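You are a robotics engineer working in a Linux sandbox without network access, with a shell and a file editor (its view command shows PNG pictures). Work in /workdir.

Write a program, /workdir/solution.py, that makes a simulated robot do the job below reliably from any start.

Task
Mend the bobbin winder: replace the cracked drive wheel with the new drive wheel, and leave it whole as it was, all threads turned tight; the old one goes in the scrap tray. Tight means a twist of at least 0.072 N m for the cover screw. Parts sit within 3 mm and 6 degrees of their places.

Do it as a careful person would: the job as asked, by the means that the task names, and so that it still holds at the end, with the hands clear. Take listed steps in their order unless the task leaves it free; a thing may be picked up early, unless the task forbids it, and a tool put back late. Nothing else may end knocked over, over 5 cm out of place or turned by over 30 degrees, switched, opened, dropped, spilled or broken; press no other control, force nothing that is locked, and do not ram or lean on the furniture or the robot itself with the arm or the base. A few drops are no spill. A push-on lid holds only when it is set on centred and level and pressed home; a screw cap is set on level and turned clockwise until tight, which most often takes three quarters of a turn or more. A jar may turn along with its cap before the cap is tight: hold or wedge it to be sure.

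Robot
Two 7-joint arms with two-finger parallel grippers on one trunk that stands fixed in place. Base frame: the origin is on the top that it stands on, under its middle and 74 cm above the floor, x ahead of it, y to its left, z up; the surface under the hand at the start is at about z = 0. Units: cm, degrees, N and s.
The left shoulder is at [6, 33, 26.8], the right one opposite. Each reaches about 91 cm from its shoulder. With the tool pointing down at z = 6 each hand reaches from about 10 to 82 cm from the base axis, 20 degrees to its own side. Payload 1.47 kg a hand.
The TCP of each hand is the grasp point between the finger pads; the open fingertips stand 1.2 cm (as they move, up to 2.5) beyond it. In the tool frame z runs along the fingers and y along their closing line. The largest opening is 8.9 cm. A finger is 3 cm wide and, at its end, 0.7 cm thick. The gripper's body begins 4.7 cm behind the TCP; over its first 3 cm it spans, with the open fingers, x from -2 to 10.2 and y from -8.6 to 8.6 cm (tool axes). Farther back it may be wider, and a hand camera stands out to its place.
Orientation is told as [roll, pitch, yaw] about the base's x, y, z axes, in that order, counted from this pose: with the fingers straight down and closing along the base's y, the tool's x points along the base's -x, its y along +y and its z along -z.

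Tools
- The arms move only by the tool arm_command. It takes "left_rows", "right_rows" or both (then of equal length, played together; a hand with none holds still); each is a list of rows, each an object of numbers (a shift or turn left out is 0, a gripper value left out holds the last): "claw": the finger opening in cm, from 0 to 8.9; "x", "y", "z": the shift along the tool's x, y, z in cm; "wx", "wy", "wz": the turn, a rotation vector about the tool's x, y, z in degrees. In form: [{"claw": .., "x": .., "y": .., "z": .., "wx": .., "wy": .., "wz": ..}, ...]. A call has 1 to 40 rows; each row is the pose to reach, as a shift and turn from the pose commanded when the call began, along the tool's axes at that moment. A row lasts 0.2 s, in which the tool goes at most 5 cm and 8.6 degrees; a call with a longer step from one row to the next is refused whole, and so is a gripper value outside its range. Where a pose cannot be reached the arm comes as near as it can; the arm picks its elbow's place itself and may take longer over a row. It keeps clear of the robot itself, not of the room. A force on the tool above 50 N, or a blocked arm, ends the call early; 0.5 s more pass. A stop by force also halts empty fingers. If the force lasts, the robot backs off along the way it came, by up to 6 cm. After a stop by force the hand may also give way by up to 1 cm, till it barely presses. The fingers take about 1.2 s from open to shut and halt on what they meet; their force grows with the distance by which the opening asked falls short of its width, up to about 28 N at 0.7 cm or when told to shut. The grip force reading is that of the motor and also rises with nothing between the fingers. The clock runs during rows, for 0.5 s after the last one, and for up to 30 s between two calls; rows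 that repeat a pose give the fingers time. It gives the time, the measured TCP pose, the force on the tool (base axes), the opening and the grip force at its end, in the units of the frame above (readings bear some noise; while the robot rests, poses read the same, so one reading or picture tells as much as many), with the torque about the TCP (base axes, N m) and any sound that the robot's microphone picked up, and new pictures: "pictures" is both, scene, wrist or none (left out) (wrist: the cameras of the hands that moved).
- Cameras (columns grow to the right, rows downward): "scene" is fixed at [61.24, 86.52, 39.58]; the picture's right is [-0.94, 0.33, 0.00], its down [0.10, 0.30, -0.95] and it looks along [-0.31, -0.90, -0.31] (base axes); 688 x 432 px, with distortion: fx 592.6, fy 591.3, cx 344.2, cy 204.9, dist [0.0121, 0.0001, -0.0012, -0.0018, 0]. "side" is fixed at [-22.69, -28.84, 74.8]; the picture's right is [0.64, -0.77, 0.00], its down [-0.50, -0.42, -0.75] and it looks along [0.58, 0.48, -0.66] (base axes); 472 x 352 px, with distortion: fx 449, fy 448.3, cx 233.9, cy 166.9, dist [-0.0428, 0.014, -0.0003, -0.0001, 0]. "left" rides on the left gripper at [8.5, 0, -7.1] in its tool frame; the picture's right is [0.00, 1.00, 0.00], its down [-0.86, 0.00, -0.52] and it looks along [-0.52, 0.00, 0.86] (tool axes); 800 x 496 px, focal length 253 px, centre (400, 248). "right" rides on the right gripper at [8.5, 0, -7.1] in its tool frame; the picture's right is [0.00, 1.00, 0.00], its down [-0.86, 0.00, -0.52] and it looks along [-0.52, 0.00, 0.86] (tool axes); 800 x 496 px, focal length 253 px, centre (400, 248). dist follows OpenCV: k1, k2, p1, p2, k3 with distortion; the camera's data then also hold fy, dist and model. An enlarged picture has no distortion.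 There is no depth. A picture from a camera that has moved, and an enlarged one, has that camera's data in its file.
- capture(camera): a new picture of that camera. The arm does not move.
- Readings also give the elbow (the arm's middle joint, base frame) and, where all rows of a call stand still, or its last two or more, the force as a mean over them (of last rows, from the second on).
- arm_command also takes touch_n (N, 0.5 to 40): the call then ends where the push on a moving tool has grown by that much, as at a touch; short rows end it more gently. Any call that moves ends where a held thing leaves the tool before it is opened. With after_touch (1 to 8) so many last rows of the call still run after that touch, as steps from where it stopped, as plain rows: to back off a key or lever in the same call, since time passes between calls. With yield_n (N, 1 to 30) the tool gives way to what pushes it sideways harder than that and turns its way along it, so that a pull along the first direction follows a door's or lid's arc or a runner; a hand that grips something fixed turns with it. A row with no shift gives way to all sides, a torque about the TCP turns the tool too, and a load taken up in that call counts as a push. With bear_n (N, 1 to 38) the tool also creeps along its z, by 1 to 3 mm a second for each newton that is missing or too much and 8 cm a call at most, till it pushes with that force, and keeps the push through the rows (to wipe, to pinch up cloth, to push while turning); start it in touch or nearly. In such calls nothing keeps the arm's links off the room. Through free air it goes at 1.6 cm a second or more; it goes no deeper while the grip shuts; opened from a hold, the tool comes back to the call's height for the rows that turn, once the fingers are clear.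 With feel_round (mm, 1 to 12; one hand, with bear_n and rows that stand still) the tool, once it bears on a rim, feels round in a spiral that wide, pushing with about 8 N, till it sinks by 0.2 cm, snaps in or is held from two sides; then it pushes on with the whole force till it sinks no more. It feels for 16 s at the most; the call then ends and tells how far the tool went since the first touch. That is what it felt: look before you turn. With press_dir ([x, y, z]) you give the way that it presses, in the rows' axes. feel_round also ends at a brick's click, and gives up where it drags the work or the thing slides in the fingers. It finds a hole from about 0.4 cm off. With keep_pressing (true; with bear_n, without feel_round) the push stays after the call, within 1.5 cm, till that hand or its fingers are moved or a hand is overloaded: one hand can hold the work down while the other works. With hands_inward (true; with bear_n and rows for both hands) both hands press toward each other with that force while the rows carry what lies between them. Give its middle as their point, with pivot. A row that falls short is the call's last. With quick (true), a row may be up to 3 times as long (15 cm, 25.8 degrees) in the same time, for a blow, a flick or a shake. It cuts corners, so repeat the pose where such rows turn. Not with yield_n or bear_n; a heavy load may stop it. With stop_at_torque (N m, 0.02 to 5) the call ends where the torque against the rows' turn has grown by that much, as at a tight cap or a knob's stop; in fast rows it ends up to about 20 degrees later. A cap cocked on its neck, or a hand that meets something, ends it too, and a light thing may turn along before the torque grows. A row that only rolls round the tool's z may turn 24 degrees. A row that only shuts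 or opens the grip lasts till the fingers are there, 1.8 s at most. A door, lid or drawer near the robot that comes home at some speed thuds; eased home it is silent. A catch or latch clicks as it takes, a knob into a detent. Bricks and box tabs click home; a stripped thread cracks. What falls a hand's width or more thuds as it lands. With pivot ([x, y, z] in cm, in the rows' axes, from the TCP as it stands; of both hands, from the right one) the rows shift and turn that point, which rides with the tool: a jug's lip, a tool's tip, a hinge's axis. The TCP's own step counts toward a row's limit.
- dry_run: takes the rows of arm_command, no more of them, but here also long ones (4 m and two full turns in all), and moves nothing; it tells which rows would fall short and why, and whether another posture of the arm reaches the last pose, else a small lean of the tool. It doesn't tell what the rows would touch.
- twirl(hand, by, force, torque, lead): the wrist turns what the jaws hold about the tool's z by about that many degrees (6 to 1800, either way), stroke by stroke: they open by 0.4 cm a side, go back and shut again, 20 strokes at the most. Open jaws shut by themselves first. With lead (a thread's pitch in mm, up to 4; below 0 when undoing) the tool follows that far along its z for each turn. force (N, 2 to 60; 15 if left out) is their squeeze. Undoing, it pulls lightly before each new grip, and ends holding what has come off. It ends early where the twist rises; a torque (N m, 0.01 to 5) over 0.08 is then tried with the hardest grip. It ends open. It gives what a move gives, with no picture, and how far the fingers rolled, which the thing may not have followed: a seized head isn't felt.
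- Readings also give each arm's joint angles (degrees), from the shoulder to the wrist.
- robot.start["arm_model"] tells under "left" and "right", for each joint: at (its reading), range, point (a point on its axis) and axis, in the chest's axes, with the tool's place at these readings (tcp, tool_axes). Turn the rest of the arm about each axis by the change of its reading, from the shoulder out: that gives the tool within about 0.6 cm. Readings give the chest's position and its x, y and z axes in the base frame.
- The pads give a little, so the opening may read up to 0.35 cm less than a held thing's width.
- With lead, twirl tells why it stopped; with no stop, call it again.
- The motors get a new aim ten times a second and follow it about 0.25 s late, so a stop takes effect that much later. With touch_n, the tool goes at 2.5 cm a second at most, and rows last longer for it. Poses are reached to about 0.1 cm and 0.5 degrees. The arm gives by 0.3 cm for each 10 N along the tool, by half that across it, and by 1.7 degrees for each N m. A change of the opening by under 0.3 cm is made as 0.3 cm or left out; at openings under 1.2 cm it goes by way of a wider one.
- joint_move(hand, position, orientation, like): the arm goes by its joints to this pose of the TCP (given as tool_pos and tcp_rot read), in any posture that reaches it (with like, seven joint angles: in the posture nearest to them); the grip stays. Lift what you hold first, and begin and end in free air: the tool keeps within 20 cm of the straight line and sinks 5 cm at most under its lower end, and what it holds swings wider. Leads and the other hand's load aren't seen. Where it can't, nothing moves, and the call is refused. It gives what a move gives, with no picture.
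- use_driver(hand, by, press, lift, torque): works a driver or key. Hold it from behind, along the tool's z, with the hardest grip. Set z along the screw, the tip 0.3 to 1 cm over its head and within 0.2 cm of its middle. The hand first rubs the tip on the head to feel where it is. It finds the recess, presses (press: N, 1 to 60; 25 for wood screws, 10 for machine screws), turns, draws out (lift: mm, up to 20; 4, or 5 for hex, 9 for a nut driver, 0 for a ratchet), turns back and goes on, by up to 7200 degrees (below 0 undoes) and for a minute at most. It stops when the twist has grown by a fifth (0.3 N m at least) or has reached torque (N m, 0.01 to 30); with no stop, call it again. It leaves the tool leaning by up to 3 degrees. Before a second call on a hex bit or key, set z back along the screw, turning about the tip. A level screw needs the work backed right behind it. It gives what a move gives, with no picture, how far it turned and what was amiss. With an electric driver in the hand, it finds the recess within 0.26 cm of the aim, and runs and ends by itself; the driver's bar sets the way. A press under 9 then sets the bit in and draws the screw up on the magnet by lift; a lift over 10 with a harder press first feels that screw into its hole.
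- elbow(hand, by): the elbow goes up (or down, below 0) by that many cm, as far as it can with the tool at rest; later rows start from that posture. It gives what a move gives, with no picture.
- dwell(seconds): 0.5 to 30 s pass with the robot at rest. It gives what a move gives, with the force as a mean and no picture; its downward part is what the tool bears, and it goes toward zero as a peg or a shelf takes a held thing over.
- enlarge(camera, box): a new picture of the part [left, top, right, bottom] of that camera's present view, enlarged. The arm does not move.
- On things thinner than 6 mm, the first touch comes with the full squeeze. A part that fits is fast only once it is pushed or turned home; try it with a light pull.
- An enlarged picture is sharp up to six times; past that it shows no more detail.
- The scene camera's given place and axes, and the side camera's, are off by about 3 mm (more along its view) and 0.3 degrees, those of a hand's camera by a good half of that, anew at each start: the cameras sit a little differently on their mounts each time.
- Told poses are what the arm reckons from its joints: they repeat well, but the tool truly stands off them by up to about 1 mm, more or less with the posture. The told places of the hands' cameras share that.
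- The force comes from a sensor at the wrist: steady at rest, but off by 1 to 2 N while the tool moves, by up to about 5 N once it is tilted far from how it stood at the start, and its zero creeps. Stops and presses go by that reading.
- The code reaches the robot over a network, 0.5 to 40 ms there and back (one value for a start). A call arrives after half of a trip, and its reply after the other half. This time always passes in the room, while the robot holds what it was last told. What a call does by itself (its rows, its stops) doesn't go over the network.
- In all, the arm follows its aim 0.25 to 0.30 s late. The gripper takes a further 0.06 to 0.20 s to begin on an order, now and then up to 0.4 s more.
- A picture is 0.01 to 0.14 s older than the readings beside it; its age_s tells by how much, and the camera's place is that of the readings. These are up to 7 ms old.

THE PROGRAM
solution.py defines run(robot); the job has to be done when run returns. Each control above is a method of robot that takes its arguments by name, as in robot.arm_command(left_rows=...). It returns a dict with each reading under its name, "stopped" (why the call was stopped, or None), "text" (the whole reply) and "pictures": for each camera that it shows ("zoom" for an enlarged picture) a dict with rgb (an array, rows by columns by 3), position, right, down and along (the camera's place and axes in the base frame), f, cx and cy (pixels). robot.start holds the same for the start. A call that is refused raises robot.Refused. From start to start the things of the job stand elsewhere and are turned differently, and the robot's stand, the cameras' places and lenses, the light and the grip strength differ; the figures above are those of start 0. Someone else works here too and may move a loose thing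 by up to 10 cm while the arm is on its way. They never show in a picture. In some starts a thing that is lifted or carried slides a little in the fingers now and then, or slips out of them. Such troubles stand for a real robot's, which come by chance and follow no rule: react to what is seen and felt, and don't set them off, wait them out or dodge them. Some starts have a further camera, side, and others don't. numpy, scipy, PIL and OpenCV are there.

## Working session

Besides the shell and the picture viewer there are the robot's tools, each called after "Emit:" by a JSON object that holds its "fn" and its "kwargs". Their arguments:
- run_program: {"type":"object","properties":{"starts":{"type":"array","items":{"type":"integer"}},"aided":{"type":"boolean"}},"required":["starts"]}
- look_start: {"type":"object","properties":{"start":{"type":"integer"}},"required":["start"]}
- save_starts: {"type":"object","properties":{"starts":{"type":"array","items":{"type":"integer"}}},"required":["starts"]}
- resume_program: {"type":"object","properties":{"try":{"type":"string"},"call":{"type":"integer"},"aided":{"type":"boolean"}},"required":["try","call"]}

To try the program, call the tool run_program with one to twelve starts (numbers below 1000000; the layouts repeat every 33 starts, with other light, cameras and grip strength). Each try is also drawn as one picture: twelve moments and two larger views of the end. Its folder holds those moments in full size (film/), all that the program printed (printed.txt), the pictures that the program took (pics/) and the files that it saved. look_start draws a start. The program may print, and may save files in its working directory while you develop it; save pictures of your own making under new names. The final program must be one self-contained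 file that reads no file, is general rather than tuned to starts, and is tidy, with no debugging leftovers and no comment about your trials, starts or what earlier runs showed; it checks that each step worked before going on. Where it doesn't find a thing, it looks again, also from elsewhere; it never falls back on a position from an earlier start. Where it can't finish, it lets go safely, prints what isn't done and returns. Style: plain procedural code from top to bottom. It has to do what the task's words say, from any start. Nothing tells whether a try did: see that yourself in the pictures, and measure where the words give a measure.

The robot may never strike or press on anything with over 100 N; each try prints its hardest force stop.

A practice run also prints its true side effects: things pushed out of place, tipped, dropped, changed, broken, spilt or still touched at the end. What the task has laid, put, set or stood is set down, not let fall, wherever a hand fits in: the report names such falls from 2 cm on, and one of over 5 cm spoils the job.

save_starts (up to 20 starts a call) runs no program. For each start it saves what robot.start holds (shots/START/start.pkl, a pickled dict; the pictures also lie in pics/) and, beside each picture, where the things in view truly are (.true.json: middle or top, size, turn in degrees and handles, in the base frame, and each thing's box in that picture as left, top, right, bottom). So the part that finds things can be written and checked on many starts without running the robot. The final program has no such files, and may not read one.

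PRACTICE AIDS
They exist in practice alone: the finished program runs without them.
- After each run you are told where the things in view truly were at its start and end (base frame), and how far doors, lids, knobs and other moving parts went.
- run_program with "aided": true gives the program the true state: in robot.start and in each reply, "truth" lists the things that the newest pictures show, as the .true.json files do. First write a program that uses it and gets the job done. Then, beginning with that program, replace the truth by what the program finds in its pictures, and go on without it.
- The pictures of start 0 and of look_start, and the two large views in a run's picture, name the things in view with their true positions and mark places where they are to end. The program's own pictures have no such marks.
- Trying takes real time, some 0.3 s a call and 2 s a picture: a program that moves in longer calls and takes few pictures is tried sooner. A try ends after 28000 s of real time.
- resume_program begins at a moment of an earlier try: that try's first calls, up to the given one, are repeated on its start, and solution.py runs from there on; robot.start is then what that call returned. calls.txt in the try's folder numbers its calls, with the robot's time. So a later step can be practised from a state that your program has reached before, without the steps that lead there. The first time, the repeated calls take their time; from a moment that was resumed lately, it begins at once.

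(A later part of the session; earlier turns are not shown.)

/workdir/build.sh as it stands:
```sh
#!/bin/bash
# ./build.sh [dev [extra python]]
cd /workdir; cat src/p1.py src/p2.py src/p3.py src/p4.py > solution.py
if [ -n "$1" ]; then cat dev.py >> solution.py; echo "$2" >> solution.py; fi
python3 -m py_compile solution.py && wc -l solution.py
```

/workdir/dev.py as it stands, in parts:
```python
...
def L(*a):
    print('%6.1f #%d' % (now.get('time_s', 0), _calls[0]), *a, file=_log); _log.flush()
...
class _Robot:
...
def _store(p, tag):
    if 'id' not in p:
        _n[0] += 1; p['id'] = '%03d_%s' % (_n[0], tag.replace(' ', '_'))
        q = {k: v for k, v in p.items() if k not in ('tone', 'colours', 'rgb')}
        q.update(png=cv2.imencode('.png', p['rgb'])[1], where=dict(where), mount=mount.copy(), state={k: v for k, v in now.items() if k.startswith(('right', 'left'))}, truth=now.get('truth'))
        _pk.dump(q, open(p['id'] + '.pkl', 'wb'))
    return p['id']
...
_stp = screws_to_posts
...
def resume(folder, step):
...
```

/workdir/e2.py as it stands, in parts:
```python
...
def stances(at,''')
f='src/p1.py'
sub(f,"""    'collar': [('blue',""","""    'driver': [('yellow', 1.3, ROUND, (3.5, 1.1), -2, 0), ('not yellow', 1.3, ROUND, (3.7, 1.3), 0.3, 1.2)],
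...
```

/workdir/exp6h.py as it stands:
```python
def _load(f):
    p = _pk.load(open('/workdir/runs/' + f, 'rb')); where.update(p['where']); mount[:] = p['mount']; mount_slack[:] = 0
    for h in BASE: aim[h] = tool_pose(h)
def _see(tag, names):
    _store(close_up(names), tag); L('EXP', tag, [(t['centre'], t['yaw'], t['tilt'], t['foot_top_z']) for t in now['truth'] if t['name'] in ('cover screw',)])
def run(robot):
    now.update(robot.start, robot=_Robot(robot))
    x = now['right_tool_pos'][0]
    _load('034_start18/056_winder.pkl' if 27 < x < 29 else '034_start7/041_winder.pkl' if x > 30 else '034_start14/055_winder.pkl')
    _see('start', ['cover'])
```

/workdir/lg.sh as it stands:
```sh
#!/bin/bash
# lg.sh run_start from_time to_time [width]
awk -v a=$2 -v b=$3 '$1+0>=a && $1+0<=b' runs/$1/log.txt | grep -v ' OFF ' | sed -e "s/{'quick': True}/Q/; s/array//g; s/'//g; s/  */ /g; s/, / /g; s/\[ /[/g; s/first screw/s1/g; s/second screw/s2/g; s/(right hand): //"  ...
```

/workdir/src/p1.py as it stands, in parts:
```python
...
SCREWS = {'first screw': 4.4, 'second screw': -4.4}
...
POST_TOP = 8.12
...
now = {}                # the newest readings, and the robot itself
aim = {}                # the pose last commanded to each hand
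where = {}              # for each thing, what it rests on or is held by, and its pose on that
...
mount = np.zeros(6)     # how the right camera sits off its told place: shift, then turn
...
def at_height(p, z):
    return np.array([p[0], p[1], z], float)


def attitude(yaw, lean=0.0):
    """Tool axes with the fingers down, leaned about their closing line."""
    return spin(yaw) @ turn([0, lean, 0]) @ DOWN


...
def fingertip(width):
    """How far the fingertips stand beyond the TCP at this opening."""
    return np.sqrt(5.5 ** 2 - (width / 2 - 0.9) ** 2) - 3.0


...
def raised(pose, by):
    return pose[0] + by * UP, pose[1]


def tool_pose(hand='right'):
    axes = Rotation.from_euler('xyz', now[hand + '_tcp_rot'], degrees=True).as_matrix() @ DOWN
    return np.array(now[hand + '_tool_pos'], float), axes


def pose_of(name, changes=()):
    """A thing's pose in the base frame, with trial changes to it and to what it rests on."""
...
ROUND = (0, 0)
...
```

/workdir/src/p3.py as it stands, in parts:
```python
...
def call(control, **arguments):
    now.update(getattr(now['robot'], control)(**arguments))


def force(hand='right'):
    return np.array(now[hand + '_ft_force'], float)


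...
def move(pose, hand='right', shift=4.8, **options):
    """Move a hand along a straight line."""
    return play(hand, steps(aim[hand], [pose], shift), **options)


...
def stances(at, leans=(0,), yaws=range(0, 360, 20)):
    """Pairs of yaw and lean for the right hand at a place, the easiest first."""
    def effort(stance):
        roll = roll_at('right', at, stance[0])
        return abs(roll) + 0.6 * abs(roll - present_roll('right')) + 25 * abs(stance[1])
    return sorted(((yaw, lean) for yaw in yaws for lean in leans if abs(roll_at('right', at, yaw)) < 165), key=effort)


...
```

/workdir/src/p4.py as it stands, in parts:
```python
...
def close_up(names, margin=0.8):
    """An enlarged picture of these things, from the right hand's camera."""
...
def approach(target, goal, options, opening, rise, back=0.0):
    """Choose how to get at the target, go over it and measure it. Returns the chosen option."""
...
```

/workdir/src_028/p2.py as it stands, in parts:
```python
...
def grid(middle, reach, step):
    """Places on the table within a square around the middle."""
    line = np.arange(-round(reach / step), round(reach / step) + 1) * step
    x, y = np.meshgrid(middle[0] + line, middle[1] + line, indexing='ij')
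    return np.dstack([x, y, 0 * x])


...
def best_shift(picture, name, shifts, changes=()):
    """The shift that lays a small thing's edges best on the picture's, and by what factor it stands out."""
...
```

```bash
cd /workdir && ./lg.sh 036_start18 0 999 200 | sed -e 's/\[hardest.*//; s/el .* (held//' 
```

```text
 376.7 #1 EXP start [([29.2 -16.8 8.8] 64.0 0 [8.0 9.6]) ([26.9 -25.3 8.8] 53.0 0 [8.0 9.6])]
 378.0 #2 r 4 {touch_n: 12} [28.16 -20.97 8.76] [0.0 -0.1 -105.1] F [-0.1 -0.1 -0.9] T 0.0 w 5.81  ([28.19 -20.99 5.7 ])) 
 378.0 #3 EXP a [([29.2 -16.8 8.5] 59.0 0 [7.7 9.3]) ([26.8 -25.4 8.7] 86.0 39 [7.7 9.8])]
 379.4 #4 r 3 {touch_n: 7} [28.2 -20.95 8.6] [-0.1 -0.2 -105.1] F [-0.3 0.0 0.5] T -0.01 w 5.81  ([28.22 -20.97 5.54])) stopped in row 3 TOUCH 
 379.4 #5 EXP b [([29.2 -16.8 8.5] 59.0 0 [7.7 9.3]) ([26.7 -25.4 8.7] 97.0 54 [7.7 9.7])]
 380.8 #6 r 1 [28.2 -20.96 8.6] [-0.1 -0.2 -105.1] F [0.1 -0.2 -0.4] T -0.01 w 8.04 el 55 J7 -45 
 380.8 #7 EXP c [([29.2 -16.8 8.5] 59.0 0 [7.7 9.3]) ([26.7 -25.4 8.7] 97.0 54 [7.7 9.7])]
 381.7 #8 r 2 [28.17 -21.01 14.97] [0.0 -0.1 -105.1] F [-0.5 0.1 -0.3] T -0.01 w 8.04 el 52 J7 -45 
 381.7 #9 EXP d [([29.2 -16.8 8.5] 59.0 0 [7.7 9.3]) ([26.7 -25.4 8.7] 97.0 54 [7.7 9.7])]
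```

```bash
cd /workdir && cat > exp7.py <<'E'
    def tl():
        at = tool_pose()[0]; ax = pose_of('cover')[1][:, 0]
        s = sorted([t for t in now['truth'] if t['name'] == 'cover screw'], key=lambda t: -(np.array(t['centre']) - at) @ ax)
        return [t['tilt'] for t in s], [t['yaw'] for t in s]
    base = raised(aim['right'], 0.2); R = pose_of('cover')[1]
    move(base)
    tips, ways, q = _stp(); base = base[0] + at_height(ways.mean(0), 0), base[1]
    for d in [(0,0),(0,.05),(0,-.05),(0,.1),(0,-.1),(.05,0),(-.05,0),(.1,0),(-.1,0),(0,.14),(0,-.14),(0,0),(.14,0),(-.14,0),(0,0)]:
        over = base[0] + R @ [*d, 0], base[1]
        move(over); tips, ways, q = _stp(); p0 = tool_pose()[0]
        L('TRY', d, *(np.round(100 * ways @ R)), tl())
        for dz in (0.12, 0.2, 0.28, 0.34):
            move(raised(over, ways[:, 2].mean() - dz), shift=0.05)
            call('capture', camera='right')
            t = tl(); L('AT', *(np.round(100 * (ways - tool_pose()[0] + p0) @ R)), t, force())
            if max(t[0]) > 4: break
        move(over, shift=0.1)
E
./build.sh dev "$(cat exp6h.py exp7.py)"
```

```text
1545 solution.py
```

Emit:
{"fn": "resume_program", "kwargs": {"try": "034_start18", "call": 348, "aided": true}}

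```text
start 18: the program ran to its end; ended at 461 s after 162 calls; force stops 0; side effects: bw hood is still touched; picture: runs/037_start18/film.png
truly, at the start (base frame, cm): bobbin winder middle [27.3, -23.9, 5.5], turned -105.0 degrees; new drive wheel middle [9.7, -16.5, 1.1], turned -28.0 degrees; wheel cover middle [28.1, -21.0, 6.9], turned -105.0 degrees; bobbin middle [28.1, -21.0, 10.0], turned -105.0 degrees; cover screw middle [29.3, -16.8, 8.0], turned -105.0 degrees; cover screw middle [26.9, -25.3, 8.0], turned -105.0 degrees; bobbin collar middle [28.1, -21.0, 9.0], turned -105.0 degrees; scrap top [20.9, -2.6, 0.4], turned 34.0 degrees; cross screwdriver middle [24.0, -46.9, 7.8], turned -89.0 degrees; leaflet middle [49.9, -17.9, 13.3], turned -90.0 degrees; scrap tray middle [20.9, -2.6, 1.1], turned 34.0 degrees
truly, at the end (base frame, cm): bobbin winder middle [27.3, -24.0, 5.5], turned -105.0 degrees; new drive wheel middle [28.1, -21.1, 6.9], turned -34.0 degrees; wheel cover middle [28.3, -21.0, 8.0], turned -105.0 degrees; bobbin middle [33.1, -8.1, 0.6], turned -85.0 degrees; cover screw middle [29.4, -16.8, 9.1], turned 39.0 degrees; cover screw middle [27.0, -25.3, 9.0], turned 39.0 degrees; bobbin collar middle [36.2, -47.2, 0.5], turned -57.0 degrees; cracked drive wheel middle [21.0, -2.6, 1.5], turned -95.0 degrees; scrap top [20.9, -2.6, 0.4], turned 34.0 degrees; leaflet middle [49.9, -17.9, 13.3], turned -90.0 degrees; scrap tray middle [20.9, -2.6, 1.1], turned 34.0 degrees; cross screwdriver middle [23.6, -46.7, 7.8], turned -134.0 degrees
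```

```bash
cd /workdir && ./lg.sh 037_start18 0 999 200 | grep "TRY\|AT\|Error" | cut -d' ' -f4- | sed 's/\.0//g; s/\. / /g; s/\.\]/]/g'
```

```text
TRY (0 0) [-9 -9 -7] [9 -8 -6] ([0 0] [53 64])
AT [-11 5 8] [7 6 9] ([0 0] [53 64]) [-0.3 -0.3 -0.8]
AT [-9 2 6] [9 3 7] ([0 0] [53 64]) [-0.3 -0.2 -0.8]
AT [-13 5 20] [5 6 21] ([0 0] [53 64]) [-0.2 -0.3 -0.9]
AT [-12 4 34] [7 5 35] ([0 0] [53 62]) [-0.1 -0.1 -0.9]
TRY (0 05) [-8 -4 -5] [4 -0 -4] ([0 0] [53 62])
AT [-11 -6 7] [0 -2 8] ([0 0] [52 62]) [0.1 -0.3 -1.2]
AT [-11 -6 6] [0 -2 7] ([0 0] [52 62]) [0.1 -0.2 -1.1]
AT [-12 -6 22] [-1 -3 23] ([0 0] [52 62]) [-0.1 0 -0.8]
AT [-13 -4 26] [-1 -1 27] ([0 0] [51 62]) [0 0 -1]
TRY (0 -05) [-7 -3 -6] [-1 -4 -6] ([0 0] [50 62])
AT [-2 10 8] [4 9 8] ([0 0] [50 62]) [-0.1 -0.1 -0.9]
AT [-2 8 20] [5 7 20] ([0 0] [51 62]) [-0.4 0 -0.8]
AT [-2 8 20] [5 7 20] ([0 0] [51 62]) [-0.4 -0.2 -0.6]
AT [-2 9 32] [4 8 32] ([0 0] [34 61]) [-0.2 -0.1 -0.8]
TRY (0 0.1) [-16 -16 -4] [-7 -16 -7] ([0 0] [34 61])
AT [-8 -16 12] [1 -16 9] ([3 0] [34 61]) [-0.4 0 -0.6]
AT [-8 -16 25] [1 -16 22] ([3 1] [34 61]) [-0.2 -0.1 -0.8]
AT [-8 -16 24] [1 -16 21] ([3 1] [34 61]) [-0.4 -0.1 -0.5]
AT [-15 -8 27] [-6 -9 24] ([4 0] [34 60]) [-0.4 -0.1 -0.8]
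TRY (0 -0.1) [8 6 -4] [7 8 -2] ([0 0] [34 48])
AT [2 10 5] [1 11 7] ([0 0] [34 48]) [-0.7 0.1 -0.8]
AT [2 9 5] [1 10 7] ([0 0] [34 48]) [-0.3 0 -0.6]
AT [1 8 19] [0 9 21] ([0 0] [34 48]) [-0.2 0.1 -1 ]
AT [1 9 21] [0 10 23] ([0 0] [34 48]) [-0.3 0 -0.8]
TRY (05 0) [-13 -11 -9] [-5 -5 -13] ([0 0] [35 42])
AT [-1 -15 18] [6 -9 13] ([0 0] [35 42]) [-0.2 -0.5 -1 ]
AT [-6 -12 30] [1 -6 26] ([0 0] [35 42]) [-0.3 -0.2 -0.8]
AT [-6 -12 29] [1 -6 25] ([0 0] [35 42]) [-0.4 -0.2 -0.9]
AT [-10 -11 46] [-2 -5 42] ([0 0] [35 42]) [0.2 0.1 -2.7]
TRY (-05 0) [23 -16 -16] [29 -16 -21] ([0 0] [35 39])
AT [24 -18 5] [29 -18 0] ([0 0] [35 39]) [-0.2 -0.4 -0.8]
AT [23 -13 27] [29 -14 22] ([0 17] [35 40]) [0 -0.3 -0.5]
TRY (0.1 0) [-7 -0 -10] [-2 4 -14] ([0 0] [35 39])
AT [-13 -3 16] [-8 1 12] ([0 0] [35 38]) [0.2 -0.1 -0.8]
AT [-12 -4 27] [-7 -0 23] ([0 0] [37 38]) [-0.2 -0.1 -0.7]
AT [-12 -3 26] [-7 1 22] ([0 0] [37 38]) [-0.3 -0.1 -0.8]
AT [-16 1 50] [-11 5 46] ([0 0] [37 38]) [-0.4 0 -3.2]
TRY (-0.1 0) [10 -0 -8] [21 2 -9] ([0 0] [38 39])
AT [8 -6 11] [20 -3 10] ([7 5] [38 39]) [0 -0.6 -0.9]
TRY (0 0.14) [-6 -8 -11] [5 -14 -16] ([0 0] [38 38])
AT [-14 -13 19] [-3 -19 14] ([5 5] [39 38]) [-0.4 -0.1 -1.2]
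TRY (0 -0.14) [1 15 -7] [13 18 -9] ([0 0] [39 39])
AT [4 16 5] [16 18 3] ([0 2] [39 39]) [-0.1 0 -0.7]
AT [-2 16 21] [11 18 19] ([0 9] [39 39]) [-0.2 -0.2 -0.8]
TRY (0 0) [-4 -17 -7] [1 -23 -9] ([1 1] [39 38])
AT [-5 -14 6] [0 -20 4] ([6 0] [39 38]) [-0.2 0.2 -0.9]
TRY (0.14 0) [-18 3 -6] [-11 -13 -14] ([1 1] [39 38])
AT [-20 2 26] [-13 -15 18] ([1 10] [38 38]) [-0.2 -0.1 -0.9]
TRY (-0.14 0) [14 -4 -6] [27 5 -5] ([0 0] [39 39])
AT [15 -5 9] [29 3 10] ([7 5] [38 39]) [-0.8 -2.9 0.3]
TRY (0 0) [-5 -4 -8] [7 -3 -14] ([1 1] [38 39])
AT [-5 4 22] [7 4 16] ([1 1] [38 39]) [-0.2 0.2 -1.2]
AT [-5 3 20] [7 3 14] ([1 1] [38 39]) [-0.5 -0.3 -1.2]
AT [-3 3 32] [9 3 26] ([1 1] [39 39]) [-0.4 -0.1 -1 ]
AT [-6 7 50] [6 7 44] ([0 0] [39 39]) [-0.3 -0.3 -2.8]
```

```bash
cd /workdir && sed -n 1,25p off2.py; cat > cc.py <<'E'
import sys,glob,pickle,re,numpy as np,cv2
exec(open('src/p1.py').read()+open('src/p2.py').read())
np.set_printoptions(precision=0,suppress=True)
def load(f):
    p=pickle.load(open(f,'rb')); p['rgb']=cv2.imdecode(p['png'],1); where.clear(); where.update(p['where']); mount[:]=p['mount']; now.update(p['state']); return p
for run in sys.argv[1:]:
    fs=sorted(glob.glob(f'runs/{run}/*_first_screw.pkl'))
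    for f in (fs if '037' in run else fs[-1:]):
        n=int(f.split('/')[-1][:3]); w=f'runs/{run}/{n-1:03d}_winder'
        p=load(w+'.pkl'); sl,ch=pickle.load(open(w+'.fit0','rb'))
        at,ax=pose_of('winder',ch); c,R=pose_of('cover',ch)
        posts=[at+ax@[x,0,POST_TOP] for x in SCREWS.values()]
        cw=[min((q-(c+R@[x,0,2.7]) for q in posts),key=np.linalg.norm) for x in SCREWS.values()]
        es=[]
        for k,name in enumerate(SCREWS):
            q=load(f'runs/{run}/{n+k:03d}_{name.replace(" ","_")}.pkl')
            es.append(best_shift(q,name,grid(ROUND,.3,.015).reshape(-1,3),ch)[0])
        print(run,len(fs),'hole->post',*[(100*v@R)[:2] for v in cw],'screw in hole',*[(100*v@R)[:2] for v in es])
E
python3 cc.py 037_start18 034_start{1,3,9,11,12,16,7,14,18} 032_start{5,10}
```

```text
"""offline helpers for the dev layer's pkl files"""
import pickle, cv2, numpy as np, importlib.util, os, sys, glob
src=''.join(open(f'/workdir/src/p{i}.py').read() for i in (1,2,3,4))
import types; S=types.ModuleType('S'); exec(compile(src,'S','exec'),S.__dict__)
np.set_printoptions(precision=2, suppress=True, linewidth=200)
def load(f):
    p=pickle.load(open(f,'rb')); p['rgb']=cv2.imdecode(p['png'],1)
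    S.where.clear(); S.where.update(p['where']); S.mount[:]=p['mount']; S.now.update(p['state']); S.mount_slack[:]=0
    return p
def overlay(p,names,changes=(),scale=1):
    im=cv2.resize(p['rgb'][...,::-1].copy(),None,fx=scale,fy=scale,interpolation=cv2.INTER_CUBIC)
    cam=S.camera(p); names=[n for n in names if n in S.SHAPE]
    if names:
        pts,_,_=S.outlines(names,cam['eye'],changes)
        solids=[s for n in S.where if n in S.SHAPE for s in S.SHAPE[n](*S.pose_of(n,changes))]
        ok=S.visible(solids+p['fingers'],pts,cam)
        for x,y in S.project(cam,pts[ok]): cv2.circle(im,(int(round((x+.5)*scale-.5)),int(round((y+.5)*scale-.5))),1,(255,0,255),-1)
    return im
def truth(p,key): return [t for t in p.get('truth') or [] if key in t['name'] and 'centre' in t]
def sheet(ims,out,cols=2,w=640):
    ims=[cv2.resize(i,(w,int(i.shape[0]*w/i.shape[1])),interpolation=cv2.INTER_AREA) for i in ims]
    h=max(i.shape[0] for i in ims); ims=[cv2.copyMakeBorder(i,0,h-i.shape[0],0,0,0) for i in ims]
    while len(ims)%cols: ims.append(0*ims[0])
    cv2.imwrite(out,np.vstack([np.hstack(ims[i:i+cols]) for i in range(0,len(ims),cols)]))
037_start18 16 hole->post [ 5. -7.] [ 5. -1.] screw in hole [ 14. -10.] [ 0. -6.]
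037_start18 16 hole->post [ 10. -21.] [ 10. -16.] screw in hole [ 19. -12.] [ 0. -8.]
037_start18 16 hole->post [  8. -17.] [ 8. -5.] screw in hole [ 16. -13.] [ 4. -5.]
037_start18 16 hole->post [  4. -15.] [  4. -10.] screw in hole [ 11. -13.] [ 5. -6.]
037_start18 16 hole->post [ -3. -23.] [ -3. -19.] screw in hole [13. -7.] [ 4. -2.]
037_start18 16 hole->post [11. -5.] [11. -1.] screw in hole [  3. -12.] [ 4. -8.]
037_start18 16 hole->post [ -1. -14.] [-1. -2.] screw in hole [12. -3.] [4. 3.]
037_start18 16 hole->post [ 17. -16.] [ 17. -12.] screw in hole [-6. -0.] [-12.   5.]
037_start18 16 hole->post [  7. -10.] [ 7. -6.] screw in hole [ 14. -10.] [  9. -10.]
037_start18 16 hole->post [ 17. -11.] [17.  1.] screw in hole [  7. -10.] [-4. -1.]
037_start18 16 hole->post [ 12. -20.] [ 12. -17.] screw in hole [ 17. -12.] [ 7. -3.]
037_start18 16 hole->post [12.  3.] [12.  6.] screw in hole [ 11. -13.] [ -2. -11.]
037_start18 16 hole->post [ 10. -18.] [ 10. -14.] screw in hole [14. -1.] [9. 9.]
037_start18 16 hole->post [-4. -9.] [-4. -4.] screw in hole [ 14. -12.] [ 7. 10.]
037_start18 16 hole->post [ 17. -10.] [17.  1.] screw in hole [ 3. -7.] [-10.  -4.]
037_start18 16 hole->post [  8. -17.] [ 8. -8.] screw in hole [ 13. -14.] [ 1. -4.]
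034_start1 9 hole->post [10.  5.] [10. 12.] screw in hole [20.  5.] [ 7. 12.]
034_start3 4 hole->post [3. 4.] [ 3. 11.] screw in hole [15.  3.] [-4.  8.]
034_start9 4 hole->post [4. 2.] [4. 1.] screw in hole [14.  5.] [-6.  6.]
034_start11 4 hole->post [15.  1.] [15. -5.] screw in hole [18.  4.] [ 4. -1.]
034_start12 6 hole->post [-2. -7.] [-2. -9.] screw in hole [ 6. -1.] [-10.  -5.]
034_start16 3 hole->post [-5.  9.] [-5. -6.] screw in hole [ 4. 11.] [-12.  -8.]
034_start7 3 hole->post [ 4. -2.] [ 4. -7.] screw in hole [13. -0.] [-5. -3.]
034_start14 3 hole->post [-2.  3.] [-2.  5.] screw in hole [10.  0.] [-5.  1.]
034_start18 7 hole->post [ 4. -7.] [ 4. -1.] screw in hole [ 17. -11.] [ 0. -8.]
032_start5 5 hole->post [-1. -2.] [-1. -3.] screw in hole [11. -2.] [ -5. -10.]
032_start10 10 hole->post [-6. -6.] [-6. -3.] screw in hole [-6. -2.] [-14.   2.]
```

```bash
cd /workdir && ./build.sh dev "$(cat exp6h.py)
    for k in range(7):
        play('right', [raised(aim['right'], -0.1)]); _see('dn', ['cover'])
"
```

```text
1531 solution.py
```

Emit:
{"fn": "resume_program", "kwargs": {"try": "034_start14", "call": 352, "aided": true}}

```text
start 14: the program ran to its end; ended at 476 s after 15 calls; force stops 0; side effects: bw hood is still touched; picture: runs/038_start14/film.png
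truly, at the start (base frame, cm): bobbin winder middle [23.5, -8.6, 5.5], turned -2.0 degrees; new drive wheel middle [26.7, -28.1, 1.1], turned -121.0 degrees; wheel cover middle [20.5, -8.5, 6.9], turned -2.0 degrees; bobbin middle [20.5, -8.5, 10.0], turned -2.0 degrees; cover screw middle [16.1, -8.3, 8.0], turned -2.0 degrees; cover screw middle [24.9, -8.7, 8.0], turned -2.0 degrees; bobbin collar middle [20.5, -8.5, 9.0], turned -2.0 degrees; scrap top [11.4, 14.0, 0.4], turned -82.0 degrees; cross screwdriver middle [42.5, -24.9, 7.8], turned -46.0 degrees; leaflet middle [44.6, 3.1, 13.3], turned -47.0 degrees
truly, at the end (base frame, cm): bobbin winder middle [23.5, -8.7, 5.5], turned -3.0 degrees; new drive wheel middle [20.5, -8.6, 6.9], turned -97.0 degrees; wheel cover middle [20.5, -8.6, 7.0], turned -2.0 degrees; bobbin middle [23.6, 3.4, 0.6], turned 37.0 degrees; cover screw middle [16.1, -8.4, 8.5], turned 90.0 degrees; cover screw middle [24.9, -8.8, 8.5], turned -84.0 degrees; bobbin collar middle [36.5, -35.4, 0.5], turned -29.0 degrees; cracked drive wheel middle [11.5, 14.0, 1.5], turned 36.0 degrees; scrap top [11.4, 14.0, 0.4], turned -82.0 degrees; scrap tray middle [11.4, 14.0, 1.1], turned -82.0 degrees; leaflet middle [44.6, 3.1, 13.3], turned -47.0 degrees; cross screwdriver middle [42.3, -24.9, 7.8], turned -88.0 degrees
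```

Emit:
{"fn": "resume_program", "kwargs": {"try": "034_start7", "call": 267, "aided": true}}

```text
start 7: the program ran to its end; ended at 374 s after 15 calls; force stops 0; side effects: bw hood is still touched; picture: runs/039_start7/film.png
truly, at the start (base frame, cm): bobbin winder middle [34.6, -14.1, 5.5], turned -24.0 degrees; new drive wheel middle [26.5, -37.1, 1.1], turned -106.0 degrees; wheel cover middle [31.9, -12.9, 6.9], turned -24.0 degrees; bobbin middle [31.9, -12.9, 10.0], turned -24.0 degrees; cover screw middle [27.8, -11.1, 8.0], turned -24.0 degrees; cover screw middle [35.9, -14.7, 8.0], turned -24.0 degrees; bobbin collar middle [31.9, -12.9, 9.0], turned -24.0 degrees; scrap top [15.3, -1.0, 0.4], turned -49.0 degrees; leaflet middle [54.8, -2.1, 13.3], turned -44.0 degrees; cross screwdriver middle [52.8, -33.6, 7.8], turned -51.0 degrees; scrap tray middle [15.3, -1.0, 1.1], turned -49.0 degrees
truly, at the end (base frame, cm): bobbin winder middle [34.6, -14.2, 5.5], turned -24.0 degrees; new drive wheel middle [31.9, -13.0, 6.9], turned -86.0 degrees; wheel cover middle [31.9, -13.0, 7.0], turned -24.0 degrees; bobbin middle [34.0, -28.9, 0.6], turned -65.0 degrees; cover screw middle [27.8, -11.2, 8.5], turned 81.0 degrees; cover screw middle [35.9, -14.7, 8.5], turned 86.0 degrees; bobbin collar middle [27.9, 2.1, 0.5], turned 31.0 degrees; cracked drive wheel middle [15.4, -1.1, 1.5], turned 37.0 degrees; scrap top [15.3, -1.0, 0.4], turned -49.0 degrees; scrap tray middle [15.3, -1.0, 1.1], turned -49.0 degrees; leaflet middle [54.8, -2.1, 13.3], turned -44.0 degrees; cross screwdriver middle [52.6, -33.8, 7.8], turned -87.0 degrees
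```

```bash
cd /workdir && for r in 038_start14 039_start7; do ./lg.sh $r 0 999 200 | sed -e 's/\[hardest.*//; s/el .* (held//' | cut -d' ' -f4- ; done
```

```text
EXP start [([16.1 -8.3 8.7] 92.0 0 [7.9 9.6]) ([24.9 -8.7 8.8] -84.0 0 [8.0 9.6])]
r 1 [20.5 -8.54 9.19] [0.0 -0.1 177.7] F [-0.5 -0.2 -1.5] T 0.01 w 5.8  ([20.49 -8.53 6.15])) 
EXP dn [([16.1 -8.4 8.6] 90.0 0 [7.8 9.4]) ([24.9 -8.8 8.6] -84.0 0 [7.8 9.4])]
r 1 [20.5 -8.56 9.06] [0.0 -0.2 177.7] F [0.3 0.7 -3.6] T 0.04 w 5.8  ([20.49 -8.55 6.02])) 
EXP dn [([16.1 -8.4 8.5] 90.0 0 [7.7 9.3]) ([24.9 -8.8 8.5] -84.0 0 [7.7 9.3])]
r 1 [20.5 -8.56 9.05] [0.0 -0.1 177.7] F [-0.6 -0.1 -1.2] T 0.01 w 5.8  ([20.49 -8.55 6.01])) 
EXP dn [([16.1 -8.4 8.5] 90.0 0 [7.7 9.3]) ([24.9 -8.8 8.5] -84.0 0 [7.7 9.3])]
r 1 [20.5 -8.54 8.89] [0.0 -0.1 177.7] F [-0.3 -0.1 -1.8] T 0.01 w 5.8  ([20.49 -8.53 5.85])) 
EXP dn [([16.1 -8.4 8.5] 90.0 0 [7.7 9.3]) ([24.9 -8.8 8.5] -84.0 0 [7.7 9.3])]
r 1 [20.52 -8.53 8.77] [0.0 -0.1 177.7] F [-0.6 0.0 -1.6] T 0.01 w 5.8  ([20.51 -8.52 5.73])) 
EXP dn [([16.1 -8.4 8.5] 90.0 0 [7.7 9.3]) ([24.9 -8.8 8.5] -84.0 0 [7.7 9.3])]
r 1 [20.52 -8.53 8.66] [0.0 -0.1 177.7] F [-0.6 0.2 -1.5] T 0.01 w 5.8  ([20.51 -8.52 5.62])) 
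EXP dn [([16.1 -8.4 8.5] 90.0 0 [7.7 9.3]) ([24.9 -8.8 8.5] -84.0 0 [7.7 9.3])]
r 1 [20.52 -8.53 8.67] [0.0 -0.1 177.7] F [-0.6 0.1 -1.8] T 0.01 w 5.8  ([20.51 -8.52 5.63])) 
EXP dn [([16.1 -8.4 8.5] 90.0 0 [7.7 9.3]) ([24.9 -8.8 8.5] -84.0 0 [7.7 9.3])]
EXP start [([27.8 -11.1 8.8] 80.0 0 [7.9 9.6]) ([35.9 -14.8 8.8] 83.0 0 [8.0 9.6])]
r 1 [31.86 -12.97 9.2] [0.3 0.0 155.0] F [-0.2 -0.2 -0.2] T 0.03 w 5.83  ([31.89 -13.  6.11])) 
EXP dn [([27.8 -11.1 8.6] 81.0 0 [7.8 9.4]) ([35.9 -14.8 8.6] 85.0 0 [7.8 9.4])]
r 1 [31.86 -12.97 9.2] [0.3 0.0 155.0] F [-0.4 -0.3 -0.1] T 0.02 w 5.83  ([31.89 -13.  6.11])) 
EXP dn [([27.8 -11.1 8.6] 81.0 0 [7.8 9.4]) ([35.9 -14.8 8.6] 85.0 0 [7.8 9.4])]
r 1 [31.88 -12.97 9.06] [0.3 0.0 155.0] F [-0.5 -0.4 -1.0] T 0.01 w 5.83  ([31.91 -13.  5.97])) 
EXP dn [([27.8 -11.2 8.5] 81.0 0 [7.7 9.3]) ([35.9 -14.7 8.5] 86.0 0 [7.7 9.3])]
r 1 [31.85 -12.98 8.94] [0.3 0.0 155.0] F [-0.8 -0.3 -0.4] T 0.02 w 5.83  ([31.88 -13.01 5.85])) 
EXP dn [([27.8 -11.2 8.5] 81.0 0 [7.7 9.3]) ([35.9 -14.7 8.5] 86.0 0 [7.7 9.3])]
r 1 [31.89 -12.97 8.79] [0.3 0.0 155.0] F [-0.6 -0.2 -0.2] T 0.02 w 5.83  ([31.92 -13.  5.7 ])) 
EXP dn [([27.8 -11.2 8.5] 81.0 0 [7.7 9.3]) ([35.9 -14.7 8.5] 86.0 0 [7.7 9.3])]
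r 1 [31.89 -12.97 8.77] [0.3 0.0 155.0] F [-0.5 -0.3 -0.4] T 0.02 w 5.83  ([31.92 -13.  5.68])) 
EXP dn [([27.8 -11.2 8.5] 81.0 0 [7.7 9.3]) ([35.9 -14.7 8.5] 86.0 0 [7.7 9.3])]
r 1 [31.89 -12.96 8.61] [0.3 0.0 155.0] F [-0.5 -0.5 -0.1] T 0.03 w 5.83  ([31.92 -12.99 5.52])) 
EXP dn [([27.8 -11.2 8.5] 81.0 0 [7.7 9.3]) ([35.9 -14.7 8.5] 86.0 0 [7.7 9.3])]
```

```bash
cd /workdir && python3 - <<'E'
import glob,pickle
for run in ['034_start%d'%k for k in (1,3,9,11,12,16,7,14,18)]+['032_start5','032_start10','028_start8','028_start5','028_start50']:
    fs=sorted(glob.glob(f'runs/{run}/*_first_screw.pkl'))
    if not fs: continue
    n=int(fs[-1].split('/')[-1][:3]); out=[]
    for k in (n-1,n+2):
        p=pickle.load(open(glob.glob(f'runs/{run}/{k:03d}_*.pkl')[0],'rb'))
        out.append([(t['yaw'],t['tilt'],t['centre'][2]) for t in p['truth'] or [] if t['name']=='cover screw'])
    l=[x for x in open(f'runs/{run}/log.txt') if "'touch_n': 12" in x]
    print(run,*out,'TOUCH' in l[-1] if l else '')
E
```

```text
034_start1 [(55.0, 0, 8.8), (178.0, 0, 8.7)] [(55.0, 0, 8.5), (179.0, 0, 8.5)] False
034_start3 [(89.0, 0, 8.7), (56.0, 0, 8.8)] [(87.0, 0, 8.5), (55.0, 0, 8.5)] False
034_start9 [(20.0, 0, 8.8), (98.0, 0, 8.8)] [(21.0, 0, 8.5), (100.0, 0, 8.5)] False
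034_start11 [(-118.0, 0, 8.8), (-27.0, 0, 8.8)] [(-118.0, 0, 8.5), (-24.0, 0, 8.5)] False
034_start12 [(-93.0, 0, 8.8), (107.0, 0, 8.8)] [(-85.0, 0, 8.5), (109.0, 0, 8.5)] False
034_start16 [(172.0, 0, 8.8), (49.0, 0, 8.7)] [(172.0, 0, 8.5), (43.0, 0, 8.5)] False
034_start7 [(80.0, 0, 8.8), (83.0, 0, 8.8)] [(45.0, 52, 8.7), (83.0, 0, 8.5)] True
034_start14 [(92.0, 0, 8.7), (-84.0, 0, 8.8)] [(128.0, 1, 8.0), (-71.0, 0, 8.5)] False
034_start18 [(64.0, 0, 8.8), (53.0, 0, 8.8)] [(59.0, 0, 8.5), (97.0, 53, 8.7)] False
032_start5 [(99.0, 0, 8.8), (82.0, 0, 8.8)] [(99.0, 0, 8.5), (82.0, 0, 8.5)] False
032_start10 [(100.0, 0, 8.8), (69.0, 0, 8.8)] [(100.0, 0, 8.5), (69.0, 0, 8.5)] False
028_start8 [(149.0, 1, 8.7), (165.0, 1, 8.8)] [(141.0, 0, 8.5), (166.0, 0, 8.5)] False
028_start5 [(52.0, 0, 8.7), (-95.0, 0, 8.8)] [(52.0, 0, 8.5), (-95.0, 0, 8.5)] False
028_start50 [(102.0, 0, 8.8), (95.0, 0, 8.8)] [(110.0, 0, 8.5), (98.0, 0, 8.5)] False
```

```bash
cd /workdir && ./build.sh dev "$(cat exp6h.py)
    for k in range(8):
        play('right', [raised(aim['right'], -0.04)])
    _see('dn', ['cover'])
    for k in range(12):
        play('right', [raised(aim['right'], 0.08)]); L('T', now['right_wrist_torque'])
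        if k % 2: _see('up', ['cover'])
"
```

```text
1535 solution.py
```

Emit:
{"fn": "resume_program", "kwargs": {"try": "034_start7", "call": 267, "aided": true}}

```text
start 7: the program ran to its end; ended at 384 s after 28 calls; force stops 0; side effects: bw hood is still touched; picture: runs/040_start7/film.png
truly, at the start (base frame, cm): bobbin winder middle [34.6, -14.1, 5.5], turned -24.0 degrees; new drive wheel middle [26.5, -37.1, 1.1], turned -106.0 degrees; wheel cover middle [31.9, -12.9, 6.9], turned -24.0 degrees; bobbin middle [31.9, -12.9, 10.0], turned -24.0 degrees; cover screw middle [27.8, -11.1, 8.0], turned -24.0 degrees; cover screw middle [35.9, -14.7, 8.0], turned -24.0 degrees; bobbin collar middle [31.9, -12.9, 9.0], turned -24.0 degrees; scrap top [15.3, -1.0, 0.4], turned -49.0 degrees; leaflet middle [54.8, -2.1, 13.3], turned -44.0 degrees; cross screwdriver middle [52.8, -33.6, 7.8], turned -51.0 degrees; scrap tray middle [15.3, -1.0, 1.1], turned -49.0 degrees
truly, at the end (base frame, cm): bobbin winder middle [34.6, -14.2, 5.5], turned -24.0 degrees; wheel cover middle [31.9, -13.0, 8.4], turned -24.0 degrees; bobbin middle [34.0, -28.9, 0.6], turned -65.0 degrees; cover screw middle [27.8, -11.1, 9.4], turned 83.0 degrees; cover screw middle [35.8, -14.7, 9.4], turned 85.0 degrees; bobbin collar middle [27.9, 2.1, 0.5], turned 31.0 degrees; cracked drive wheel middle [15.4, -1.1, 1.5], turned 37.0 degrees; scrap top [15.3, -1.0, 0.4], turned -49.0 degrees; scrap tray middle [15.3, -1.0, 1.1], turned -49.0 degrees; leaflet middle [54.8, -2.1, 13.3], turned -44.0 degrees; cross screwdriver middle [52.6, -33.8, 7.8], turned -87.0 degrees
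```

```bash
cd /workdir && for r in 040_start7; do ./lg.sh $r 0 999 200 | sed -e 's/\[hardest.*//; s/T .* w .*el .* (held//; s/r 1 .*F/F/' | cut -d' ' -f4- ; done
```

```text
EXP start [([27.8 -11.1 8.7] 80.0 0 [7.9 9.6]) ([35.9 -14.8 8.8] 83.0 0 [8.0 9.6])]
F [-0.3 -0.3 -0.3]  ([31.9  -13.  6.27])) 
F [-0.3 -0.4 0.0]  ([31.9 -13.  6.1])) 
F [-0.4 -0.5 -0.4]  ([31.9  -13.01 6.11])) 
F [-0.3 -0.3 -0.4]  ([31.9  -13.  6.11])) 
F [-0.4 -0.2 -0.5]  ([31.86 -13.01 5.95])) 
F [-0.3 -0.6 -1.7]  ([31.86 -13.01 5.95])) 
F [-0.3 -0.6 -1.6]  ([31.86 -13.01 5.95])) 
F [-0.3 -0.2 -0.6]  ([31.88 -12.98 5.95])) 
EXP dn [([27.8 -11.2 8.5] 83.0 0 [7.7 9.3]) ([35.8 -14.7 8.5] 85.0 0 [7.7 9.3])]
F [-0.6 -0.2 -1.8]  ([31.86 -13.01 5.95])) 
T [0.0 -0.07 0.02]
F [-0.9 -0.9 -1.9]  ([31.86 -13.01 5.96])) 
T [0.05 -0.06 0.02]
EXP up [([27.8 -11.2 8.5] 83.0 0 [7.7 9.3]) ([35.8 -14.7 8.5] 85.0 0 [7.7 9.3])]
F [-0.4 0.4 -4.9]  ([31.84 -13.  5.97])) 
T [0.13 0.12 0.04]
F [-0.4 -0.3 -0.5]  ([31.93 -12.96 6.3 ])) 
T [0.03 -0.05 0.02]
EXP up [([27.8 -11.1 8.8] 83.0 0 [8.0 9.6]) ([35.8 -14.7 8.8] 85.0 0 [8.0 9.6])]
F [-0.3 -0.2 -0.5]  ([31.92 -12.96 6.29])) 
T [0.01 -0.03 0.03]
F [-0.6 -0.3 -0.3]  ([31.91 -12.98 6.42])) 
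T [0.02 -0.07 0.02]
EXP up [([27.8 -11.2 8.9] 83.0 0 [8.1 9.7]) ([35.8 -14.8 8.9] 85.0 0 [8.1 9.7])]
F [-0.6 -0.5 -0.2]  ([31.87 -12.99 6.53])) 
T [0.06 -0.07 0.01]
F [-0.7 -0.3 -0.3]  ([31.93 -12.98 6.59])) 
T [0.03 -0.09 0.02]
EXP up [([27.8 -11.2 9.1] 83.0 0 [8.3 9.9]) ([35.8 -14.8 9.1] 85.0 0 [8.3 9.9])]
F [-0.3 -0.4 -0.3]  ([31.92 -12.96 6.67])) 
T [0.04 -0.04 0.02]
F [-0.4 -0.7 -0.2]  ([31.93 -12.97 6.75])) 
T [0.08 -0.06 0.02]
EXP up [([27.8 -11.1 9.3] 83.0 0 [8.5 10.1]) ([35.8 -14.7 9.3] 85.0 0 [8.5 10.1])]
F [-0.7 -0.8 -0.4]  ([31.93 -12.97 6.75])) 
T [0.1 -0.1 0.02]
F [-0.3 -0.4 -0.5]  ([31.96 -12.97 6.9 ])) 
T [0.04 -0.03 0.03]
EXP up [([27.8 -11.1 9.4] 83.0 0 [8.6 10.2]) ([35.8 -14.7 9.4] 85.0 0 [8.6 10.2])]
```

```bash
cd /workdir
for s in 1 3 9 11 12 16 15; do echo == $s; grep -A1 "Trying" runs/034_start$s/printed.txt | grep -v "^--" | paste - - | cut -c14-120; done; python3 sc.py 034_start12 95 232
```

```text
== 1
 the screwdriver does not drive the second screw.	  t 264.4 step 5
 the cover does not come free.	  t 314.0 step 7
== 3
 the screwdriver caught on something.	  t 103.3 step 4
 the fingers did not close on the new wheel.	  t 324.9 step 9
 the screwdriver does not drive the second screw.	  t 531.9 step 12
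== 9
 the screwdriver does not drive the second screw.	  t 575.1 step 12
== 11
 the screwdriver does not drive the second screw.	  t 244.8 step 5
== 12
 the cover does not come free.	  t 300.0 step 7
 the screwdriver does not drive the second screw.	  t 372.7 step 9
 the screwdriver does not drive the second screw.	  t 396.3 step 9
 the fingers did not close on the new wheel.	  t 481.8 step 12
== 16
 the screwdriver does not drive the first screw.	  t 123.6 step 4
 the screwdriver does not drive the first screw.	  t 158.7 step 4
 the screwdriver does not drive the second screw.	  t 275.3 step 5
 the cover slipped out of the fingers.	  t 497.2 step 10
== 15
95.9 #95 MEAS [ 29.84 -13.44   0.  ] -4.8 [8.84, 8.86] [25.5 -13.1 8.0] -5.0 0 [34.3 -13.9 8.0] -5.0 0
   hold 015_driver 0.96 [-0. 0.03 -0.01 -0.28 -0.1 0. ]
   ref [ 34.25 -13.86  10.11]
98 #99 n1 J-12 e55 F0,0,-1 T0.0 0,0 z10.11 
100 #102 n7 J30 e55 F-1,-2,6 T-0.02 5,5 z8.5 
102 #103 n8 J-138 e56 F-2,-2,7 T-0.02 2,6 z8.53 
107 #104 n23 J112 e54 F-3,-1,8 T0.0 6,11 z8.68 
110 #105 n12 J-138 e56 F-1,-2,7 T-0.01 4,8 z8.52 
115 #106 n23 J112 e54 F-3,-1,9 T0.0 3,6 z8.7 
116 #107 n4 J30 e55 F-2,-2,8 T0.0 7,6 z8.66 
118 #108 n8 J-138 e56 F-2,-1,7 T0.01 5,4 z8.57 
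124 #109 n23 J111 e54 F-3,-1,9 T0.0 6,10 z8.75 
127 #110 n12 J-138 e56 F-2,-1,7 T-0.01 7,11 z8.6 
132 #111 n23 J111 e54 F-2,-1,8 T0.0 2,15 z8.74 
135 #112 n12 J-139 e56 F-2,-1,7 T0.0 9,9 z8.6 
140 #113 n23 J111 e54 F-2,-1,11 T0.01 22,18 z8.91 
141 #114 n4 J30 e55 F-2,-1,11 T0.0 31,26 z8.9 
142 #115 n4 J-54 e56 F-1,-1,10 T0.01 30,31 z8.91 
144 #116 n4 J-139 e56 F-1,0,10 T0.01 29,31 z8.92 
149 #117 n23 J111 e54 F-2,-1,11 T0.0 18,14 z8.85 
150 #118 n4 J30 e55 F-2,-2,7 T0.01 4,8 z8.6 
152 #119 n8 J-139 e56 F-2,-2,6 T-0.01 5,11 z8.63 
158 #120 n23 J110 e54 F-3,-1,6 T-0.01 2,14 z8.61 
160 #121 n12 J-139 e56 F-2,-1,6 T0.0 12,8 z8.66 
166 #122 n23 J110 e54 F-2,-1,12 T0.0 19,19 z8.96 
167 #123 n4 J29 e55 F-2,-1,11 T0.0 33,21 z8.98 
168 #124 n4 J-55 e56 F-1,0,10 T0.02 33,31 z8.95 
170 #125 n4 J-139 e56 F-2,1,10 T0.01 28,34 z8.97 
175 #126 n23 J109 e54 F-3,-2,11 T0.0 14,12 z8.88 
176 #127 n4 J28 e55 F-2,-1,6 T0.01 12,5 z8.63 
178 #128 n8 J-140 e56 F-3,-2,7 T0.0 6,14 z8.68 
183 #129 n23 J109 e54 F-2,-1,11 T0.0 13,15 z8.88 
185 #130 n4 J28 e55 F-1,-1,6 T-0.01 10,12 z8.65 
187 #131 n8 J-140 e56 F-2,-2,7 T-0.01 1,10 z8.7 
192 #132 n23 J108 e54 F-3,-1,10 T-0.02 10,15 z8.87 
195 #133 n12 J-141 e56 F-2,-1,7 T0.0 5,10 z8.69 
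197 #134 n6 J-141 e56 F0,0,0 T0.0 12,18 z9.39 
   hold 016_driver 0.95 [ 0.11 -0.05 -0.22 0.48 1.16 -0. ]
199.2 #136 STEP driver undo ('second screw',)
202.1 #140 MEAS [ 29.86 -13.47   0.  ] -4.8 [9.29, 8.88] [25.5 -13.1 8.0] -5.0 0 [34.3 -13.9 8.4] 97.0 0
   hold 018_driver 0.98 [-0.02 -0. -0.02 -0.08 -0.21 0. ]
   ref [ 25.45 -13.06  10.04]
204 #144 n1 J-2 e53 F0,0,0 T0.0 0,0 z10.04 
206 #147 n7 J36 e52 F-1,-2,9 T-0.01 9,-5 z8.61 
208 #148 n8 J-120 e52 F-2,-2,8 T0.01 1,-4 z8.53 
214 #149 n23 J112 e49 F-1,-2,7 T0.0 3,-7 z8.53 
216 #150 n12 J-120 e53 F-1,-4,10 T-0.01 5,-6 z8.58 
222 #151 n23 J112 e49 F-1,-2,8 T0.01 5,0 z8.58 
225 #152 n12 J-121 e53 F-1,-2,8 T-0.01 12,-3 z8.64 
230 #153 n23 J111 e49 F-2,-1,6 T0.0 3,1 z8.63 
```

```bash
cd /workdir && grep STEP runs/034_start7/log.txt | cut -c1-60; cat > exp8.py <<'E'
resume('034_start7', 4)
def _see(tag, names):
    _store(close_up(names), tag); L('EXP', tag, [(t['centre'], t['yaw'], t['tilt']) for t in now['truth'] if t['name'] in ('cover screw','bobbin winder')])
def _tw(**a):
    call('twirl', hand='right', **a); L('TWIRL', a, ' | '.join(l for l in now['text'].split('\n') if not l.startswith(('left', 'chest', 'taken', 'right_el'))))
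    aim['right'] = tool_pose()
def run(robot):
    now.update(robot.start, robot=_Robot(robot), mishaps=0)
    name = 'first screw'
    def goal(yaw, lean):
        return at_height(pose_of(name)[0], 8.47 + fingertip(0.88)), attitude(yaw)
    o = approach('winder', goal, lambda: stances(pose_of(name)[0]), 2.0, 6.0)
    move(raised(goal(*o), 0.8)); move(raised(goal(*o), -0.3), shift=0.1, touch_n=2)
    move(raised(aim['right'], 0.1)); _see('at', [name])
    _tw(by=-360, force=60, torque=0.3, lead=-0.7); _see('after', [name])
    _tw(by=-360, force=5, torque=0.05, lead=-0.7); _see('after', [name])
    _tw(by=900, force=5, torque=0.15, lead=0.7); _see('after', [name])
E
./build.sh dev "$(cat exp8.py)"
```

```text
   0.0 #0 STEP None survey ()
  13.7 #11 STEP None calibrate ()
  22.2 #22 STEP bobbin park ()
  39.2 #41 STEP collar park ()
  83.0 #80 STEP driver undo ('first screw',)
 183.7 #126 STEP driver undo ('second screw',)
 262.0 #157 STEP driver seat ()
 275.2 #170 STEP cover park ()
 295.1 #189 STEP old wheel scrap ()
 317.1 #211 STEP new wheel seat ()
 342.3 #235 STEP cover seat ()
 373.4 #272 STEP driver tighten ('first screw',)
 478.4 #335 STEP driver tighten ('second screw',)
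1535 solution.py
```

Emit:
{"fn": "resume_program", "kwargs": {"try": "034_start7", "call": 80, "aided": true}}

```text
start 7: the program ran to its end; ended at 238 s after 14 calls; force stops 0; side effects: bw hood is still touched; picture: runs/041_start7/film.png
truly, at the start (base frame, cm): bobbin winder middle [34.6, -14.1, 5.5], turned -24.0 degrees; new drive wheel middle [26.5, -37.1, 1.1], turned -106.0 degrees; wheel cover middle [31.9, -12.9, 6.9], turned -24.0 degrees; bobbin middle [31.9, -12.9, 10.0], turned -24.0 degrees; cover screw middle [27.8, -11.1, 8.0], turned -24.0 degrees; cover screw middle [35.9, -14.7, 8.0], turned -24.0 degrees; bobbin collar middle [31.9, -12.9, 9.0], turned -24.0 degrees; scrap top [15.3, -1.0, 0.4], turned -49.0 degrees; leaflet middle [54.8, -2.1, 13.3], turned -44.0 degrees; cross screwdriver middle [52.8, -33.6, 7.8], turned -51.0 degrees; scrap tray middle [15.3, -1.0, 1.1], turned -49.0 degrees
truly, at the end (base frame, cm): bobbin winder middle [34.6, -14.2, 5.5], turned -24.0 degrees; new drive wheel middle [26.5, -37.1, 1.1], turned -106.0 degrees; wheel cover middle [31.9, -13.0, 6.9], turned -24.0 degrees; bobbin middle [34.0, -28.9, 0.6], turned -65.0 degrees; cover screw middle [27.9, -11.1, 8.0], turned -24.0 degrees; cover screw middle [35.9, -14.7, 8.0], turned -20.0 degrees; bobbin collar middle [27.9, 2.1, 0.5], turned 31.0 degrees; scrap top [15.3, -1.0, 0.4], turned -49.0 degrees; leaflet middle [54.8, -2.1, 13.3], turned -44.0 degrees; cross screwdriver middle [52.8, -33.6, 7.8], turned -51.0 degrees; scrap tray middle [15.3, -1.0, 1.1], turned -49.0 degrees
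```

```bash
cd /workdir && ./lg.sh 041_start7 0 999 700 | grep -v " fit \|measured"| sed -e 's/\[hardest.*//; s/right_//g'
```

```text
 85.0 #3 r 6 Q [35.95 -14.79 16.96] [0.0 -0.1 -139.7] F [-0.2 -0.1 0.0] T 0.01 w 2.04 el 56 J7 -18 
 86.2 #5 r 2 [35.96 -14.8 11.75] [-0.1 -0.1 -139.7] F [0.0 -0.1 0.2] T 0.0 w 2.04 el 56 J7 -16 
 88.8 #6 r 11 {touch_n: 2} [35.99 -14.78 10.93] [-0.1 0.0 -139.7] F [-0.3 0.0 0.9] T 0.01 w 2.04 el 56 J7 -16 stopped in row 10 TOUCH 
 89.6 #7 r 1 [35.96 -14.79 11.04] [-0.1 0.0 -139.7] F [-0.1 0.2 0.0] T 0.0 w 2.04 el 56 J7 -16 
 89.6 #8 EXP at [([34.6 -14.2 5.5] -24.0 0) ([27.8 -11.1 8.0] -24.0 0) ([35.9 -14.7 8.0] -24.0 0)]
 128.3 #9 TWIRL {by: -360 force: 60 torque: 0.3 lead: -0.7} time_s: 128.3 | tool_pos: [35.96 -14.7 11.05] | tcp_rot: [0.0 0.1 -140.3] | ft_force: [-0.2 0.1 0.0] | mean force: [-0.09 0.0 -0.06] | wrist_torque: [-0.01 -0.03 0.01] | width: 1.48 | finger_force: 0.0 | joint angles: [10.9 -12.5 21.0 150.8 6.8 40.9 -13.4] | fingers rolled: -360.0 | strokes: 4
 128.3 #10 EXP after [([34.6 -14.2 5.5] -24.0 0) ([27.8 -11.1 8.0] -24.0 0) ([35.9 -14.7 8.1] -24.0 0)]
 163.8 #11 TWIRL {by: -360 force: 5 torque: 0.05 lead: -0.7} time_s: 163.8 | tool_pos: [35.91 -14.73 11.05] | tcp_rot: [0.3 0.5 -140.3] | ft_force: [0.0 0.0 0.1] | mean force: [-0.07 -0.16 0.06] | wrist_torque: [-0.01 0.02 0.0] | width: 1.44 | finger_force: 0.1 | joint angles: [14.4 -12.7 17.5 151.4 5.6 40.3 -12.4] | fingers rolled: -360.0 | strokes: 4
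 163.8 #12 EXP after [([34.6 -14.2 5.5] -24.0 0) ([27.8 -11.1 8.0] -24.0 0) ([35.9 -14.7 8.2] -24.0 0)]
 238.4 #13 TWIRL {by: 900 force: 5 torque: 0.15 lead: 0.7} time_s: 238.4 | tool_pos: [35.9 -14.71 10.95] | tcp_rot: [0.3 0.9 170.3] | ft_force: [-0.3 -0.4 0.6] | mean force: [-0.08 -0.45 0.43] | wrist_torque: [0.02 -0.04 0.01] | width: 1.48 | finger_force: 0.0 | joint angles: [-0.9 -14.2 33.6 151.2 10.8 40.7 33.3] | fingers rolled: 752.0 | strokes: 9 | stopped: it turns too hard or the strokes slip at about 0.12 N m
 238.4 #14 EXP after [([34.6 -14.2 5.5] -24.0 0) ([27.9 -11.1 8.0] -24.0 0) ([35.9 -14.7 8.0] -20.0 0)]
```

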